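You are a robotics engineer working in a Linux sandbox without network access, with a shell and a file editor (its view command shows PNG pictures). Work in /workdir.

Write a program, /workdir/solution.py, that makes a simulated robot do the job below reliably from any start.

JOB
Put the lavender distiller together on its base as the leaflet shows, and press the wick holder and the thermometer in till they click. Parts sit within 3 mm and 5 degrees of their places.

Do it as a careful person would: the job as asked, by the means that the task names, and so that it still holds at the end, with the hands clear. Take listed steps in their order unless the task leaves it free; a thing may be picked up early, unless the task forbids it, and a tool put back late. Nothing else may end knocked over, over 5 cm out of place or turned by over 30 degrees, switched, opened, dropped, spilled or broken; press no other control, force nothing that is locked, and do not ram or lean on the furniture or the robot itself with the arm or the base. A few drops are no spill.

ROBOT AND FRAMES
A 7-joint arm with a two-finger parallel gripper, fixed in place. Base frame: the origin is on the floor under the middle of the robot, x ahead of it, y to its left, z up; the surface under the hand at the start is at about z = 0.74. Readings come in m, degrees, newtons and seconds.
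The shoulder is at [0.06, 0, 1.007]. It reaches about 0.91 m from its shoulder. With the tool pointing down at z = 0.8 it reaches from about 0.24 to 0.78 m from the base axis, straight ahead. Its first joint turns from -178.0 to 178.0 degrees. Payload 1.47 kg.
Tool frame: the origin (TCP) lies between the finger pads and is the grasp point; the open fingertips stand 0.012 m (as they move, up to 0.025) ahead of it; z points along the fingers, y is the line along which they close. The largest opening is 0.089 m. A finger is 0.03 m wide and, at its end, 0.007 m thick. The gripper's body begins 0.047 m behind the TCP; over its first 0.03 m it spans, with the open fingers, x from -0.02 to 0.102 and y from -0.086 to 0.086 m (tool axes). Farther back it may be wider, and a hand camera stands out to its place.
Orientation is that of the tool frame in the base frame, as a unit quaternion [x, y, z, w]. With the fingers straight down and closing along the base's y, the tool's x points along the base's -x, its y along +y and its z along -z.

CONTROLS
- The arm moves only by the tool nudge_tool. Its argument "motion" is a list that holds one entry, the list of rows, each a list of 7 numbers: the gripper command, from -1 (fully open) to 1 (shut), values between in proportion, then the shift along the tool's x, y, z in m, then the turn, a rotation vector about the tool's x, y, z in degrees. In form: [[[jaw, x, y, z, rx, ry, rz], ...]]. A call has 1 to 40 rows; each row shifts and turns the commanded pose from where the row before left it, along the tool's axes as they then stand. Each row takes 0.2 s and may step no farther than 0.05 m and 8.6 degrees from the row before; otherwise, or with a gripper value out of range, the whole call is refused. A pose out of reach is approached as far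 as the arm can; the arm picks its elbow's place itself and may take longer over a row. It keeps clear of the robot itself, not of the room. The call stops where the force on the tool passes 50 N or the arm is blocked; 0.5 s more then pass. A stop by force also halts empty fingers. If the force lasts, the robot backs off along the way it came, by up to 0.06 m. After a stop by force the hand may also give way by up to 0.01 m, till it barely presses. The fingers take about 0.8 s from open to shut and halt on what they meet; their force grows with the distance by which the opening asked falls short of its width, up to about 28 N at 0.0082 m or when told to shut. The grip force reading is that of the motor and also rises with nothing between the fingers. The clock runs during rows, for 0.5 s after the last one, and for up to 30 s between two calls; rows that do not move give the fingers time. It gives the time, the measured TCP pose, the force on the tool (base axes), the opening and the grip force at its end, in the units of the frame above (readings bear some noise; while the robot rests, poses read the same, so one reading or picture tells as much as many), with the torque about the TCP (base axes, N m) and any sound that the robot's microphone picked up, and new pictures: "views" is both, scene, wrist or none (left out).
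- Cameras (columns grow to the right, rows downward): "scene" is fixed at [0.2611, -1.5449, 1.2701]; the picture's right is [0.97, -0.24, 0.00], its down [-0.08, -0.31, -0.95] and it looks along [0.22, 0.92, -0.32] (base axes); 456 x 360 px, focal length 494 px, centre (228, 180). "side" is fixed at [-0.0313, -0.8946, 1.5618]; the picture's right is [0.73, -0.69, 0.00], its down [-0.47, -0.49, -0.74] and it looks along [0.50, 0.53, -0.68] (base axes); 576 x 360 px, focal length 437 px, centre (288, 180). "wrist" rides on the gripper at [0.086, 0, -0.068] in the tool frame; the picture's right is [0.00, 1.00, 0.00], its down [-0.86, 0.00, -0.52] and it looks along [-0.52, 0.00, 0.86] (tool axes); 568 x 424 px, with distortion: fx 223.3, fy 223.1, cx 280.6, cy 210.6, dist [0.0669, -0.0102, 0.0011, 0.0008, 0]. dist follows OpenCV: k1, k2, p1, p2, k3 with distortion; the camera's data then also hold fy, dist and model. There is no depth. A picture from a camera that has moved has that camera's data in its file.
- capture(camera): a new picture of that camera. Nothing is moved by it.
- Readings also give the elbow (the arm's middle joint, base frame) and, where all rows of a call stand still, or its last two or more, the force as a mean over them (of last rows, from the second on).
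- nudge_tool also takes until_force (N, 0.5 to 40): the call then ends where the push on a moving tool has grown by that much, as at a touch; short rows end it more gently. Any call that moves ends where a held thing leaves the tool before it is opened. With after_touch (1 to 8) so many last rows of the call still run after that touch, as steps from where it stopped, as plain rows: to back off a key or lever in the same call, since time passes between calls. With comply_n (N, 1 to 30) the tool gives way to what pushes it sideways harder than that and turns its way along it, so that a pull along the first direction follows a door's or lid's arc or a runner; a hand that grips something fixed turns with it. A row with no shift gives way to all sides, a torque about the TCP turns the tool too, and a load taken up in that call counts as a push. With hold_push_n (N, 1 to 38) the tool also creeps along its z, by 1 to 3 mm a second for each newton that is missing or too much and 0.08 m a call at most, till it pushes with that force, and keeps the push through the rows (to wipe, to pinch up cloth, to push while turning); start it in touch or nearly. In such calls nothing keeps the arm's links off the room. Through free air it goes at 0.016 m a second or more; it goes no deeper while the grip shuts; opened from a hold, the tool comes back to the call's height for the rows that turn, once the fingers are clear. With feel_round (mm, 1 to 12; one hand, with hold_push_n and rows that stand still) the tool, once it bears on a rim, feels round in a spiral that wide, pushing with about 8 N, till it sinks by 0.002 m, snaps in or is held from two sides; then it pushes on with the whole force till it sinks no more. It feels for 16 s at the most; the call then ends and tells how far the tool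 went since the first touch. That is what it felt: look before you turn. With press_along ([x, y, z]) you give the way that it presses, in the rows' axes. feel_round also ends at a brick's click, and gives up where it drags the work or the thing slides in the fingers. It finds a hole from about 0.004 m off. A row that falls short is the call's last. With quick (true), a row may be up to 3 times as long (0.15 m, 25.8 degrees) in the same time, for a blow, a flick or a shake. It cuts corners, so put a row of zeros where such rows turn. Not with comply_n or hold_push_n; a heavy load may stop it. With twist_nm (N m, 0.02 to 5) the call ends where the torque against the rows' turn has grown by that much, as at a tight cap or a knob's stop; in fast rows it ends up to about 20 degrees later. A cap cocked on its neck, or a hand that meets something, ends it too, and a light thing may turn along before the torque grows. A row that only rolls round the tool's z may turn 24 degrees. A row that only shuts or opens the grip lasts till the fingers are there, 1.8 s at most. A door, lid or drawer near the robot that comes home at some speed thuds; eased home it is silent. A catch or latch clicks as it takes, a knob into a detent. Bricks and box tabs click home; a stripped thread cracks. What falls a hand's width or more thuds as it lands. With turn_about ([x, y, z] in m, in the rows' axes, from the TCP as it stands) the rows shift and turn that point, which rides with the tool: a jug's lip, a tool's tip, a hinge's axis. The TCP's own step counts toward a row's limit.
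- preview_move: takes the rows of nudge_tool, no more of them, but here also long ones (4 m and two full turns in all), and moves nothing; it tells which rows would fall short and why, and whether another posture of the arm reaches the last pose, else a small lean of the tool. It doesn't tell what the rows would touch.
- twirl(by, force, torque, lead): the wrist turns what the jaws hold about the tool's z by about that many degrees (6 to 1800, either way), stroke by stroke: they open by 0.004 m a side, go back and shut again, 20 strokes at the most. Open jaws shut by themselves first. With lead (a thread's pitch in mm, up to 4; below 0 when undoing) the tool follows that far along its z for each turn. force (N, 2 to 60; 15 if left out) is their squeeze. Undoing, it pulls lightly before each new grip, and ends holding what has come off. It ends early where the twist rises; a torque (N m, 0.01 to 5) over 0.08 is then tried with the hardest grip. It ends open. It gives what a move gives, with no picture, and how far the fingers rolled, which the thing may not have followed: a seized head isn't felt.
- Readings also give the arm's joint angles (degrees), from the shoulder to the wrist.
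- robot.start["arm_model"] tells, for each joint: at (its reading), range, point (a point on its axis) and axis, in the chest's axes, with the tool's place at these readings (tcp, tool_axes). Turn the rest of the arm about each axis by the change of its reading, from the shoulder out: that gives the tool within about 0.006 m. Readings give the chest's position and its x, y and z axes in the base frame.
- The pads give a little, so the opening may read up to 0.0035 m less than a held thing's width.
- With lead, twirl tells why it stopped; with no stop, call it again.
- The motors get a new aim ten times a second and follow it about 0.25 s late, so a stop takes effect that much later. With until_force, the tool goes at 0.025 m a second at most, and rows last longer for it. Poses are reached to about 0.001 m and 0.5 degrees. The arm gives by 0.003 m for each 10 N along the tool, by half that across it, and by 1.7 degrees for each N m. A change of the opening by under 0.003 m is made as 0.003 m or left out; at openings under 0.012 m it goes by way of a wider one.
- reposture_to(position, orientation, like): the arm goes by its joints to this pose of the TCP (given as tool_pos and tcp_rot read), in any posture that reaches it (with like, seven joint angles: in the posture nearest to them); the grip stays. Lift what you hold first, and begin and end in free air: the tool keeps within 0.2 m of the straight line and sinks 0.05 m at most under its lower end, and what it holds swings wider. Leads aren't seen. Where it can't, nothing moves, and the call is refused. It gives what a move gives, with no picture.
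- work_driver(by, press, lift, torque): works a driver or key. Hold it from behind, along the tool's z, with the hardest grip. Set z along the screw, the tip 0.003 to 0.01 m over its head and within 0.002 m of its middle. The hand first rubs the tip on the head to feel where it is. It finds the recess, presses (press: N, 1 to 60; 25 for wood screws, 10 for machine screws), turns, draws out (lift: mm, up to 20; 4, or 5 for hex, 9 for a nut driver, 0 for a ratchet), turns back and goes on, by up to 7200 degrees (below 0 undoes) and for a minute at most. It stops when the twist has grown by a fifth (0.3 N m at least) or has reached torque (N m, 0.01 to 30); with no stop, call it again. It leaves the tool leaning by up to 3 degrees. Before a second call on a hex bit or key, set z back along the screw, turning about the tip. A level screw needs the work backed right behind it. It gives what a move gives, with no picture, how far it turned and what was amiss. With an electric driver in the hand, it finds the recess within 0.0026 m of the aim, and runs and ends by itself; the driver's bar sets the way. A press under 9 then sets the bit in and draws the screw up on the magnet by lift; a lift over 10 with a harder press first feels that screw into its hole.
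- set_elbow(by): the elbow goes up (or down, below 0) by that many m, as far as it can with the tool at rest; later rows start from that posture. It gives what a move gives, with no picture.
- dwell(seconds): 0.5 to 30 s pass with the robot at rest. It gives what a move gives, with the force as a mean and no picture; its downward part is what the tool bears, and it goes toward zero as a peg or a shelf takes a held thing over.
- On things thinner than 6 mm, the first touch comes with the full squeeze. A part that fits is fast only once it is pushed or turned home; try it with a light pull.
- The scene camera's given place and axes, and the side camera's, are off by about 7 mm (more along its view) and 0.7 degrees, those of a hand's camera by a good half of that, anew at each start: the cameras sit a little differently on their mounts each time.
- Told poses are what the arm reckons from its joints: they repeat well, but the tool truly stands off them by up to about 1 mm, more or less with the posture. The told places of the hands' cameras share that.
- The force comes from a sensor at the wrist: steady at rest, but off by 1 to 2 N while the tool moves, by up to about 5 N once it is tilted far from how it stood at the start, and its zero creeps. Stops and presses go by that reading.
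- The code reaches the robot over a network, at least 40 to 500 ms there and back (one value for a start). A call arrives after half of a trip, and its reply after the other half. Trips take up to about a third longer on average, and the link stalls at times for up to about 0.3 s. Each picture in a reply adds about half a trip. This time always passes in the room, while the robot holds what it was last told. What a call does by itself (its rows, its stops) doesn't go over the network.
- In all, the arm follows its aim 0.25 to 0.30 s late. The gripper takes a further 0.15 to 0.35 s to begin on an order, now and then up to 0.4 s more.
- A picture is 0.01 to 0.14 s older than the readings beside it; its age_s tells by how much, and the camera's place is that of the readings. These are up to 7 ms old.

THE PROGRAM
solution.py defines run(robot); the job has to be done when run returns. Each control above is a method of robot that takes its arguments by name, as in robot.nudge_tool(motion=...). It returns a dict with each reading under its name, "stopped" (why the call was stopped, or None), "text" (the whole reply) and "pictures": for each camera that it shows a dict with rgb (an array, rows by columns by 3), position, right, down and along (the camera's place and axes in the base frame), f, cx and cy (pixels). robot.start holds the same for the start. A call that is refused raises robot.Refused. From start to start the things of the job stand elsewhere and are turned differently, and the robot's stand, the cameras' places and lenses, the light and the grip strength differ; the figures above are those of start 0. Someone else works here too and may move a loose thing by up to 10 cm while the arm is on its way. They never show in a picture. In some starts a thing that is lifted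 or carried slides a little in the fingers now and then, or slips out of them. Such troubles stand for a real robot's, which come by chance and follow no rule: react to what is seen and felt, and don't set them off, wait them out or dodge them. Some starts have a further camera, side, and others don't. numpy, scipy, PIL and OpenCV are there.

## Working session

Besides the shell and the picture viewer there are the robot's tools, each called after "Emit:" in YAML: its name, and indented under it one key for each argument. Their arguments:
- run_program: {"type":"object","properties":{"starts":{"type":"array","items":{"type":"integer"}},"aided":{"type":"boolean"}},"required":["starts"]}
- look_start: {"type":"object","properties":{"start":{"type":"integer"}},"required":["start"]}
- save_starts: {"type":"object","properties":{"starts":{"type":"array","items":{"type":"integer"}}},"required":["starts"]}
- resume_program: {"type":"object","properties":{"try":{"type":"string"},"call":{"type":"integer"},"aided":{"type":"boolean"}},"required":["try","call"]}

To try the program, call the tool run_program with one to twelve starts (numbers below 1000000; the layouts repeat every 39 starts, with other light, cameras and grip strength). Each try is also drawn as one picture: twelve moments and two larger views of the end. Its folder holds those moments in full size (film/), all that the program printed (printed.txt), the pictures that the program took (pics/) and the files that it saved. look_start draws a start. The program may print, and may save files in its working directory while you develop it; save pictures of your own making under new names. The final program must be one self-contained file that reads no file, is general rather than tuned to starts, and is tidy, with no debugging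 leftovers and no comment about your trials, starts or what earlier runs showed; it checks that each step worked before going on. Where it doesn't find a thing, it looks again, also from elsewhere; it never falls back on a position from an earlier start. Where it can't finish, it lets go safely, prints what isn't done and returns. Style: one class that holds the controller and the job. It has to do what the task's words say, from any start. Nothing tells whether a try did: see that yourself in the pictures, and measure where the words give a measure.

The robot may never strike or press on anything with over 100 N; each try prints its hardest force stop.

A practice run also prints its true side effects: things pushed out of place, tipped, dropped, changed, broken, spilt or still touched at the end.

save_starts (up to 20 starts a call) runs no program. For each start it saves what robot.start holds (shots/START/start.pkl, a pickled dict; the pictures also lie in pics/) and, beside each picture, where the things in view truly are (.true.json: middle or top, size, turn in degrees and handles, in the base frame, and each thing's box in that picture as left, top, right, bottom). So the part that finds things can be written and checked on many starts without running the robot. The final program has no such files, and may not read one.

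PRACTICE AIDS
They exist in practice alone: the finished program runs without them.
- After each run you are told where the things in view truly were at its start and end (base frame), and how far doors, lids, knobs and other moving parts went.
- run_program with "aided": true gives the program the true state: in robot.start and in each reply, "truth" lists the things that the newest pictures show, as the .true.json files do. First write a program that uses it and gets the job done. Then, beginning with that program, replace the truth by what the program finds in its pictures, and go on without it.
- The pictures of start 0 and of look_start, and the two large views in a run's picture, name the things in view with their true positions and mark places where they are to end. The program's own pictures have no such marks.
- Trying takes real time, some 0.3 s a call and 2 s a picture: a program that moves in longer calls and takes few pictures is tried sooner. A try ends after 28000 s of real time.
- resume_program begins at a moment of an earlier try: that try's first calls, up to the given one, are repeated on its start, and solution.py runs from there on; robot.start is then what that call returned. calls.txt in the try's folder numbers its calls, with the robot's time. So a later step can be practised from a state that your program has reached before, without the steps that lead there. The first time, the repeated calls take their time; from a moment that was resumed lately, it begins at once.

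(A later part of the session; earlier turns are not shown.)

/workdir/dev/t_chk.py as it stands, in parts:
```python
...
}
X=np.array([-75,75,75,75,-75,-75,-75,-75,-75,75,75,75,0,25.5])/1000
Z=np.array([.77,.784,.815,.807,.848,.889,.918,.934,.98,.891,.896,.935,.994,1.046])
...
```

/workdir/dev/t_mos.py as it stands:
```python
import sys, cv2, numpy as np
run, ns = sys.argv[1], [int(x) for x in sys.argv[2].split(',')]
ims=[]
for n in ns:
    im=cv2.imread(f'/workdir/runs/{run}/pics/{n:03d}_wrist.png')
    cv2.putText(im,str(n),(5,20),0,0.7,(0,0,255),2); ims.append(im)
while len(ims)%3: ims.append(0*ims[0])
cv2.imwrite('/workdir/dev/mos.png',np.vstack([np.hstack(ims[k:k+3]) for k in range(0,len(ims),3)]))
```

View /workdir/runs/035_start403/film.png

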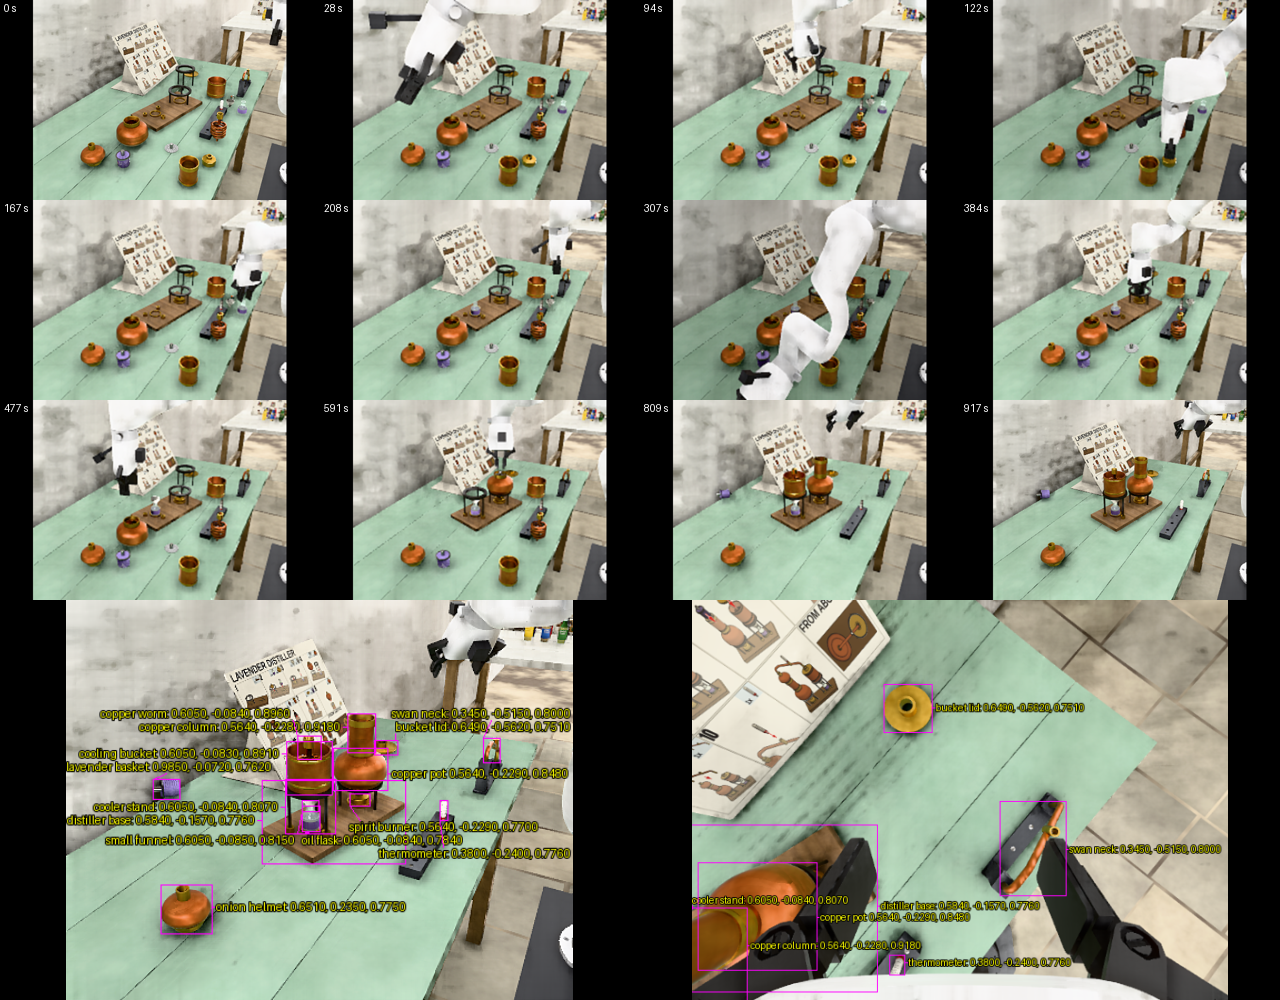

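```bash
cd /workdir/dev; export OMP_NUM_THREADS=1; cat > t_chk2.py <<'EOF'
import numpy as np
src=open('t_chk.py').read(); tail=src[src.index('X=np.array'):]
D={
342:((.621,-.04,-1),[(.546,-.039,.77),(.696,-.042,.784),(.696,-.042,.815),(.695,-.041,.807),(.545,-.038,.848),(.546,-.038,.889),(.546,-.039,.918),(.545,-.039,.934),(.545,-.039,.98),(.695,-.041,.891),(.696,-.041,.896),(.695,-.041,.935),(.62,-.041,.994),(.645,-.041,1.046)],119,-1),
351:((.602,-.109,-17),[(.53,-.087,.77),(.673,-.13,.784),(.673,-.13,.815),(.673,-.13,.807),(.53,-.087,.848),(.531,-.087,.889),(.53,-.088,.918),(.531,-.088,.934),(.53,-.088,.98),(.674,-.131,.891),(.674,-.131,.896),(.673,-.131,.935),(.602,-.109,.994),(.626,-.116,1.046)],-16,-16),
352:((.501,.48,44),[(.447,.427,.77),(.554,.533,.784),(.554,.533,.815),(.554,.533,.807),(.447,.427,.848),(.447,.428,.889),(.447,.427,.918),(.447,.427,.934),(.447,.427,.98),(.554,.532,.891),(.553,.532,.896),(.554,.532,.935),(.5,.479,.994),(.518,.496,1.046)],-75,45),
358:((.563,.526,40),[(.506,.478,.77),(.62,.575,.784),(.62,.575,.815),(.62,.575,.807),(.506,.477,.848),(.505,.478,.889),(.506,.478,.918),(.506,.478,.934),(.506,.478,.98),(.62,.575,.891),(.62,.575,.896),(.621,.575,.935),(.563,.526,.994),(.582,.542,1.046)],160,40),
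363:((.566,.459,45),[(.513,.406,.77),(.619,.512,.784),(.619,.512,.815),(.619,.512,.807),(.514,.406,.848),(.514,.406,.889),(.514,.405,.918),(.514,.405,.934),(.514,.405,.98),(.619,.511,.891),(.619,.512,.896),(.619,.512,.935),(.567,.459,.994),(.584,.476,1.046)],165,45),
372:((.559,.369,-144),[(.621,.414,.77),(.499,.325,.784),(.499,.325,.815),(.498,.325,.807),(.62,.413,.848),(.62,.414,.889),(.62,.413,.918),(.62,.413,.934),(.619,.413,.98),(.498,.325,.891),(.498,.325,.896),(.498,.324,.935),(.558,.369,.994),(.538,.354,1.046)],-24,-144),
373:((.653,-.122,2),[(.577,-.124,.77),(.728,-.12,.784),(.728,-.12,.815),(.727,-.121,.807),(.578,-.124,.848),(.579,-.124,.889),(.578,-.124,.918),(.578,-.124,.934),(.578,-.124,.98),(.727,-.121,.891),(.728,-.121,.896),(.728,-.12,.935),(.653,-.122,.994),(.678,-.121,1.046)],122,1),
386:((.559,.276,-45),[(.505,.329,.77),(.611,.222,.784),(.612,.222,.815),(.611,.223,.807),(.506,.328,.848),(.506,.329,.889),(.506,.328,.918),(.506,.328,.934),(.505,.328,.98),(.611,.223,.891),(.611,.223,.896),(.61,.222,.935),(.559,.275,.994),(.576,.258,1.046)],75,-45),
389:((.494,.421,-38),[(.434,.467,.77),(.553,.374,.784),(.553,.375,.815),(.553,.375,.807),(.435,.466,.848),(.435,.467,.889),(.435,.466,.918),(.435,.466,.934),(.435,.465,.98),(.553,.375,.891),(.554,.375,.896),(.554,.374,.935),(.494,.42,.994),(.514,.405,1.046)],-158,-37),
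}
exec(tail)
EOF
python3 t_chk2.py; cat t_slips.py; python3 t_slips.py 2>&1 | tail -50; python3 t_mos.py 035_start403 333,334,338,340,344,349
```

```text
342 [0.3 0.7 0.7 1.  1.2 0.7 0.3 1.1 1.1 1.  0.3 1.  1.4 1.6] max 1.6 dz 0 stand 0 swan 0
351 [0.3 1.2 1.2 1.2 0.3 0.7 1.  1.2 1.  0.3 0.3 0.7 0.  0.6] max 1.2 dz 0 stand 1 swan 1
352 [0.9 1.3 1.3 1.3 0.9 0.1 0.9 0.9 0.9 1.  2.  1.  1.4 2.2] max 2.2 dz 0 stand 1 swan 1
358 [0.5 0.9 0.9 0.9 0.9 0.6 0.5 0.5 0.5 0.9 0.9 1.  0.  0.7] max 1.0 dz 0 stand 0 swan 0
363 [0.  0.  0.  0.  1.  1.  1.4 1.4 1.4 1.  0.  0.  1.  1. ] max 1.4 dz 0 stand 0 swan 0
372 [1.6 0.7 0.7 0.3 0.3 1.  0.3 0.3 0.7 0.3 0.3 1.  1.  0.4] max 1.6 dz 0 stand 0 swan 0
373 [1.2 0.6 0.6 1.9 0.6 1.1 0.6 0.6 0.6 1.9 1.6 0.6 0.  0.5] max 1.9 dz 0 stand 0 swan -1
386 [1.  1.4 1.  1.  1.  0.  1.  1.  1.4 1.  1.  2.3 1.  1. ] max 2.3 dz 0 stand 0 swan 0
389 [0.9 0.8 0.2 0.2 1.2 0.2 1.2 1.2 2.2 0.2 0.9 1.2 1.  0.3] max 2.2 dz 0 stand 0 swan 1
import glob,re,pickle,numpy as np,os
for d in sorted(glob.glob('../runs/02[0-9]_*')):
    if not os.path.exists(d+'/notes.pkl'): continue
    L=open(d+'/notes.txt').read().split('\n')
    if any('DROP' in l for l in L): continue
    notes=pickle.load(open(d+'/notes.pkl','rb'))[0]; B=np.linalg.inv(notes[0][4]['base'])
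    tr={int(l.split()[0]):l for l in open(d+'/trace.txt')}
    for i,l in enumerate(L):
        m=re.match('## the (.*) slipped out',l)
        if not m: continue
        w=[x for x in L[:i] if ' width ' in x][-1]; n0=int(w.split()[0]); w0=float(w.split()[-1])/1e3
        n=next(n for n in range(n0+1,n0+200) if ' w=None' not in tr[n] and float(re.search(r' w=(\S+)',tr[n])[1])<max(w0-.008,.001))
        p=lambda n:p(n-1) if 'p=None' in tr[n] else (B@[*eval(re.search(r'p=(\[.*?\])',tr[n])[1]),1])[:3]*1e3
        t=lambda n:float(re.search(r't=(\S+)',tr[n])[1])
        f=next((x for x in L[i:] if f'found {m[1]}' in x or f'seating {m[1]}' in x),'')
        g=re.search(r'at \[(.*?)\] tilt (\d+)',f)
        print(d[8:],m[1].ljust(12),'calls',n-n0,tr[n].split()[1][:5],'dt %4.1f'%(t(n)-t(n0)),'pick',p(n0).round(),'prev',p(n-1).round(),'now',p(n).round(),'found',g and ((B@[*np.array(g[1].split(),float)/1e3,.74,1])[:2]*1e3).round(),g and g[2])
022_start25 helmet       calls 3 repos dt  5.7 pick [-344.  146.   79.] prev [-345.  146.  212.] now [-225.  121.  283.] found [-246.  256.] 126
022_start29 stand        calls 3 repos dt  5.1 pick [-119. -230.  110.] prev [-120. -230.  238.] now [ -50. -171.  248.] found None None
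022_start40 wick holder  calls 7 nudge dt 14.4 pick [-154.  145.   24.] prev [-182.  108.  160.] now [-183.  108.   68.] found [-207.   97.] 138
022_start40 stand        calls 1 nudge dt  2.5 pick [  17. -325.  104.] prev [  17. -325.  104.] now [  17. -324.  183.] found [  21. -249.] 76
023_start26 wick holder  calls 3 repos dt  4.5 pick [ 246. -537.   26.] prev [ 246. -537.  156.] now [ 246. -537.  156.] found [ 197. -502.] 65
023_start26 bucket       calls 1 nudge dt  3.5 pick [171. 172.  84.] prev [171. 172.  84.] now [172. 172. 215.] found [189. 223.] 0
023_start26 helmet       calls 1 nudge dt  2.9 pick [   2. -309.   79.] prev [   2. -309.   79.] now [   2. -309.  209.] found [  50. -292.] 129
023_start33 lid          calls 1 nudge dt  2.1 pick [ 18. 419.  39.] prev [ 18. 419.  39.] now [ 18. 419.  80.] found [ 17. 420.] 0
023_start33 swan neck    calls 1 nudge dt  2.8 pick [292. 401. 100.] prev [292. 401. 100.] now [292. 401. 208.] found [336. 485.] 86
023_start34 funnel       calls 1 nudge dt  2.6 pick [-201.  -90.   35.] prev [-201.  -90.   35.] now [-201.  -91.  131.] found [-196.  -83.] 66
023_start34 sieve        calls 1 nudge dt  3.0 pick [-335.  -80.   34.] prev [-335.  -80.   34.] now [-335.  -81.  154.] found [-334.  -81.] 0
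023_start34 lid          calls 1 nudge dt  2.7 pick [460. -83.  36.] prev [460. -83.  36.] now [461. -83. 137.] found [449. -72.] 0
023_start36 sieve        calls 1 nudge dt  1.6 pick [-326.  320.   35.] prev [-326.  320.   35.] now [-327.  319.   70.] found [-325.  322.] 0
024_start51 wick holder  calls 3 repos dt  5.3 pick [-271.  242.   34.] prev [-272.  242.  165.] now [-175.  172.  170.] found [-219.  200.] 0
024_start68 column       calls 1 nudge dt  2.9 pick [-68. 136.  68.] prev [-68. 136.  68.] now [-69. 135. 195.] found [-60. 219.] 89
024_start68 lid          calls 1 nudge dt  3.0 pick [ -62. -587.   39.] prev [ -62. -587.   39.] now [ -62. -587.  169.] found [ -60. -591.] 0
024_start71 stand        calls 3 repos dt  4.7 pick [  75. -291.  100.] prev [  75. -291.  227.] now [  84. -198.  229.] found [ -98. -443.] 79
026_start13 basket       calls 1 nudge dt  2.8 pick [335. 123.  71.] prev [335. 123.  71.] now [334. 124. 201.] found [334. 126.] 0
026_start9 wick holder  calls 8 nudge dt 13.0 pick [-439. -234.   26.] prev [-403. -226.  161.] now [-403. -226.  112.] found [-385. -219.] 62
027_start13 stand        calls 1 nudge dt  3.2 pick [-201.  -71.  108.] prev [-201.  -71.  108.] now [-201.  -70.  236.] found [-256. -137.] 179
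027_start13 stand        calls 1 nudge dt  2.9 pick [-291. -102.   43.] prev [-291. -102.   43.] now [-291. -102.  168.] found [-295. -107.] 177
027_start13 column       calls 1 nudge dt  2.6 pick [248. 311.  68.] prev [248. 311.  68.] now [248. 311. 172.] found [239. 265.] 90
027_start13 column       calls 1 nudge dt  2.8 pick [226. 201.  31.] prev [226. 201.  31.] now [226. 200. 127.] found [235. 215.] 90
027_start24 pot          calls 1 nudge dt  3.1 pick [-184.  245.   95.] prev [-184.  245.   95.] now [-184.  245.  226.] found [-171.  258.] 0
027_start24 pot          calls 1 nudge dt  2.3 pick [-172.  247.   95.] prev [-172.  247.   95.] now [-172.  247.  186.] found [-171.  257.] 0
027_start24 pot          calls 1 nudge dt  2.2 pick [-172.  250.   95.] prev [-172.  250.   95.] now [-172.  250.  173.] found [-169.  259.] 0
027_start24 helmet       calls 1 nudge dt  2.5 pick [-408.  164.   79.] prev [-408.  164.   79.] now [-407.  164.  190.] found [-425.  162.] 0
027_start26 sieve        calls 1 nudge dt  2.0 pick [ 230. -407.   33.] prev [ 230. -407.   33.] now [ 230. -406.   81.] found [ 224. -409.] 0
027_start26 lid          calls 1 nudge dt  2.7 pick [306. 186.  36.] prev [306. 186.  36.] now [306. 187. 164.] found [285. 171.] 0
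027_start38 flask        calls 1 nudge dt  2.8 pick [ 115. -276.   65.] prev [ 115. -276.   65.] now [ 115. -277.  179.] found [ 118. -260.] 89
029_start177 helmet       calls 1 nudge dt  2.0 pick [  33. -378.   79.] prev [  33. -378.   79.] now [  34. -378.  129.] found [  32. -378.] 0
029_start188 pot          calls 1 nudge dt  3.2 pick [ 62. 187.  89.] prev [ 62. 187.  89.] now [ 63. 187. 218.] found [ 61. 187.] 0
029_start188 basket       calls 3 repos dt  5.5 pick [-131.  295.   67.] prev [-130.  295.  197.] now [-62. 104. 294.] found [-14.  53.] 82
029_start193 wick holder  calls 1 nudge dt  3.0 pick [-470.  -59.   31.] prev [-470.  -59.   31.] now [-471.  -58.  162.] found [-526.   -5.] 62
029_start193 stand        calls 1 nudge dt  2.5 pick [208. -16. 110.] prev [208. -16. 110.] now [208. -16. 199.] found [136.  -5.] 82
029_start193 lid          calls 1 nudge dt  3.0 pick [388. -96.  38.] prev [388. -96.  38.] now [388. -96. 150.] found [396. -89.] 0
```

View /workdir/dev/mos.png

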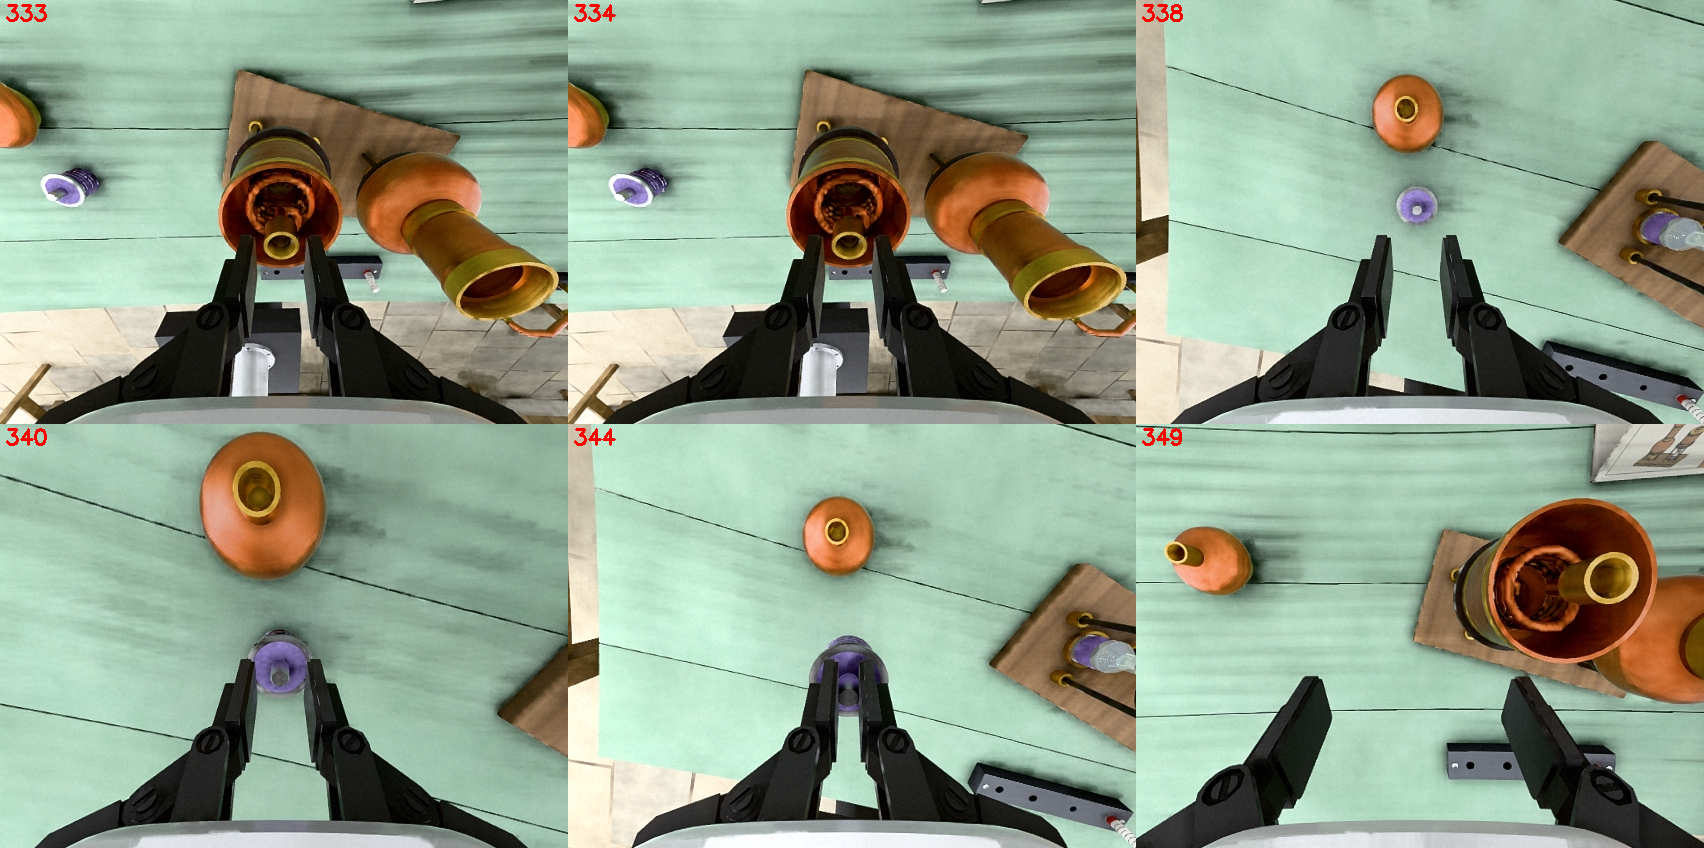

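```bash
cd /workdir/dev; python3 - <<'EOF'
import cv2, numpy as np, glob
ims=[]
for s in (342,351,352,358,363,372,373,386,389):
    im=cv2.imread(sorted(glob.glob(f'../runs/035_start{s}/film/*.png'))[-1]); im=cv2.resize(im,(500,395))
    cv2.putText(im,str(s),(5,22),0,0.8,(0,0,255),2); ims.append(im)
cv2.imwrite('mos.png',np.vstack([np.hstack(ims[k:k+3]) for k in (0,3,6)]))
EOF
cmp ../solution.py final_v3.py && cmp ../solution.py ../runs/035_start403/solution.py && echo same-as-tested; grep -c "self\.note\|pickle\|open(" ../solution.py; grep -n "^class \|^def run" ../solution.py
```

```text
same-as-tested
0
691:class Trouble(Exception):
695:class Lost(Exception):
699:class Distiller:
1914:def run(robot):
```

View /workdir/dev/mos.png

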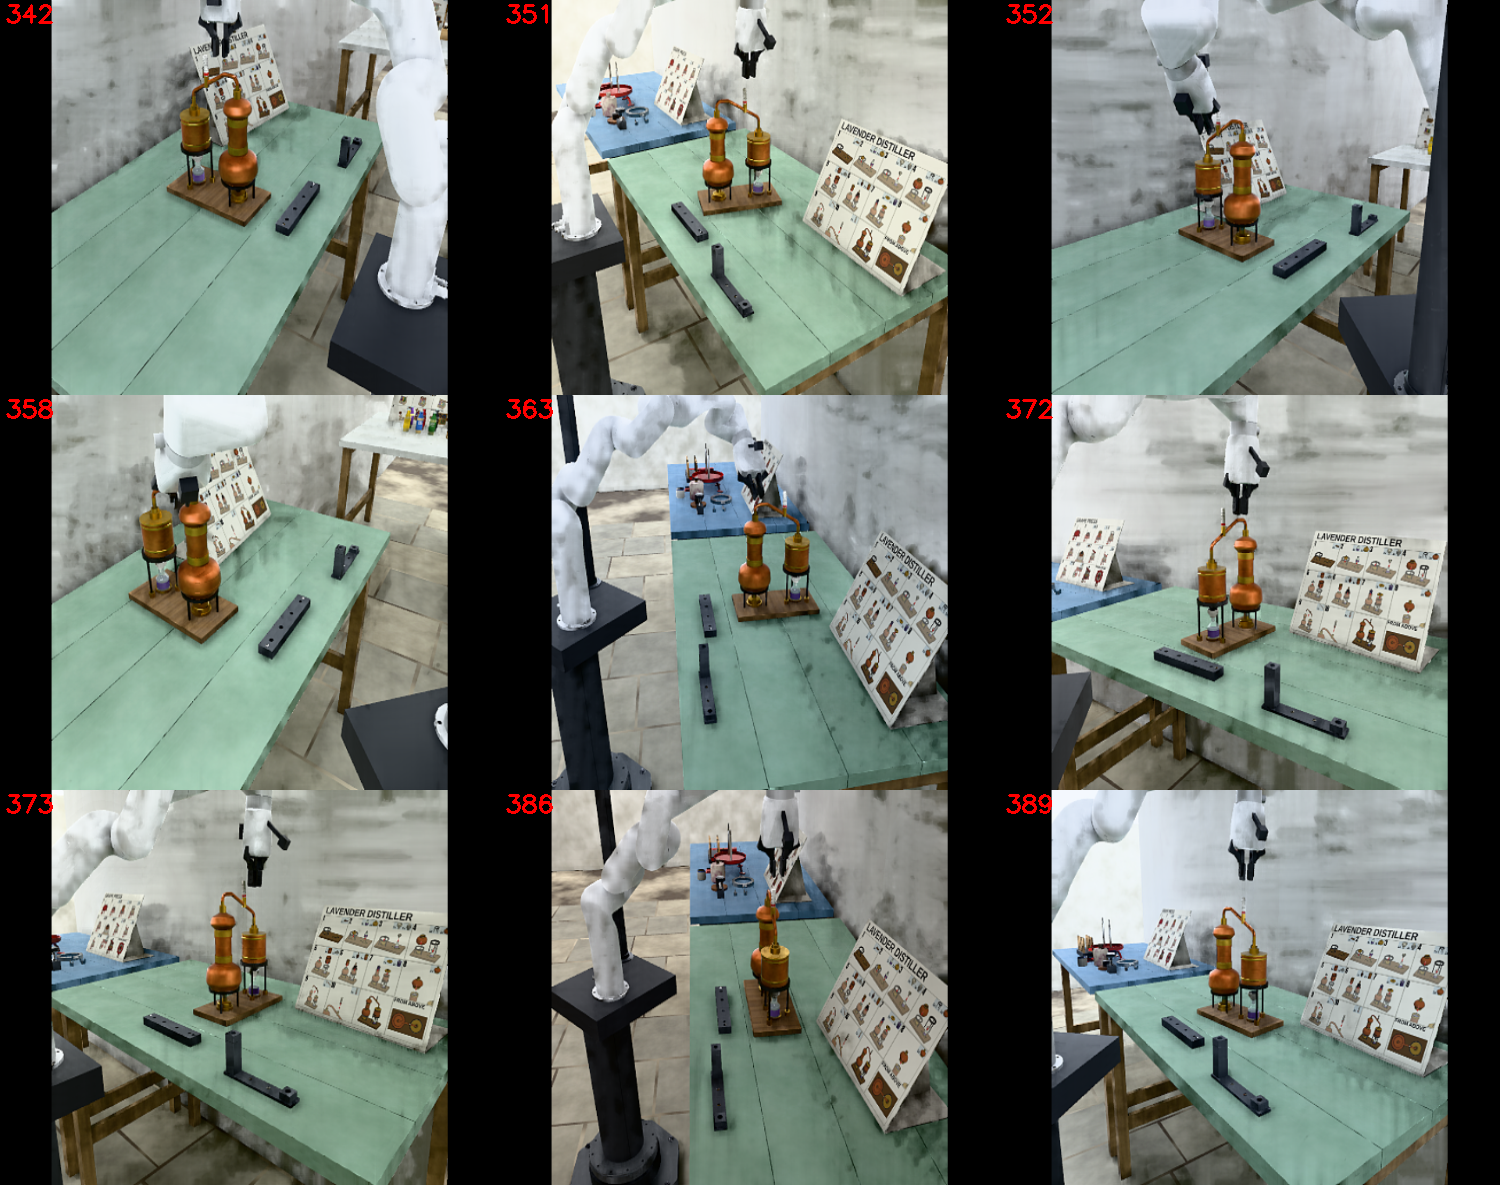

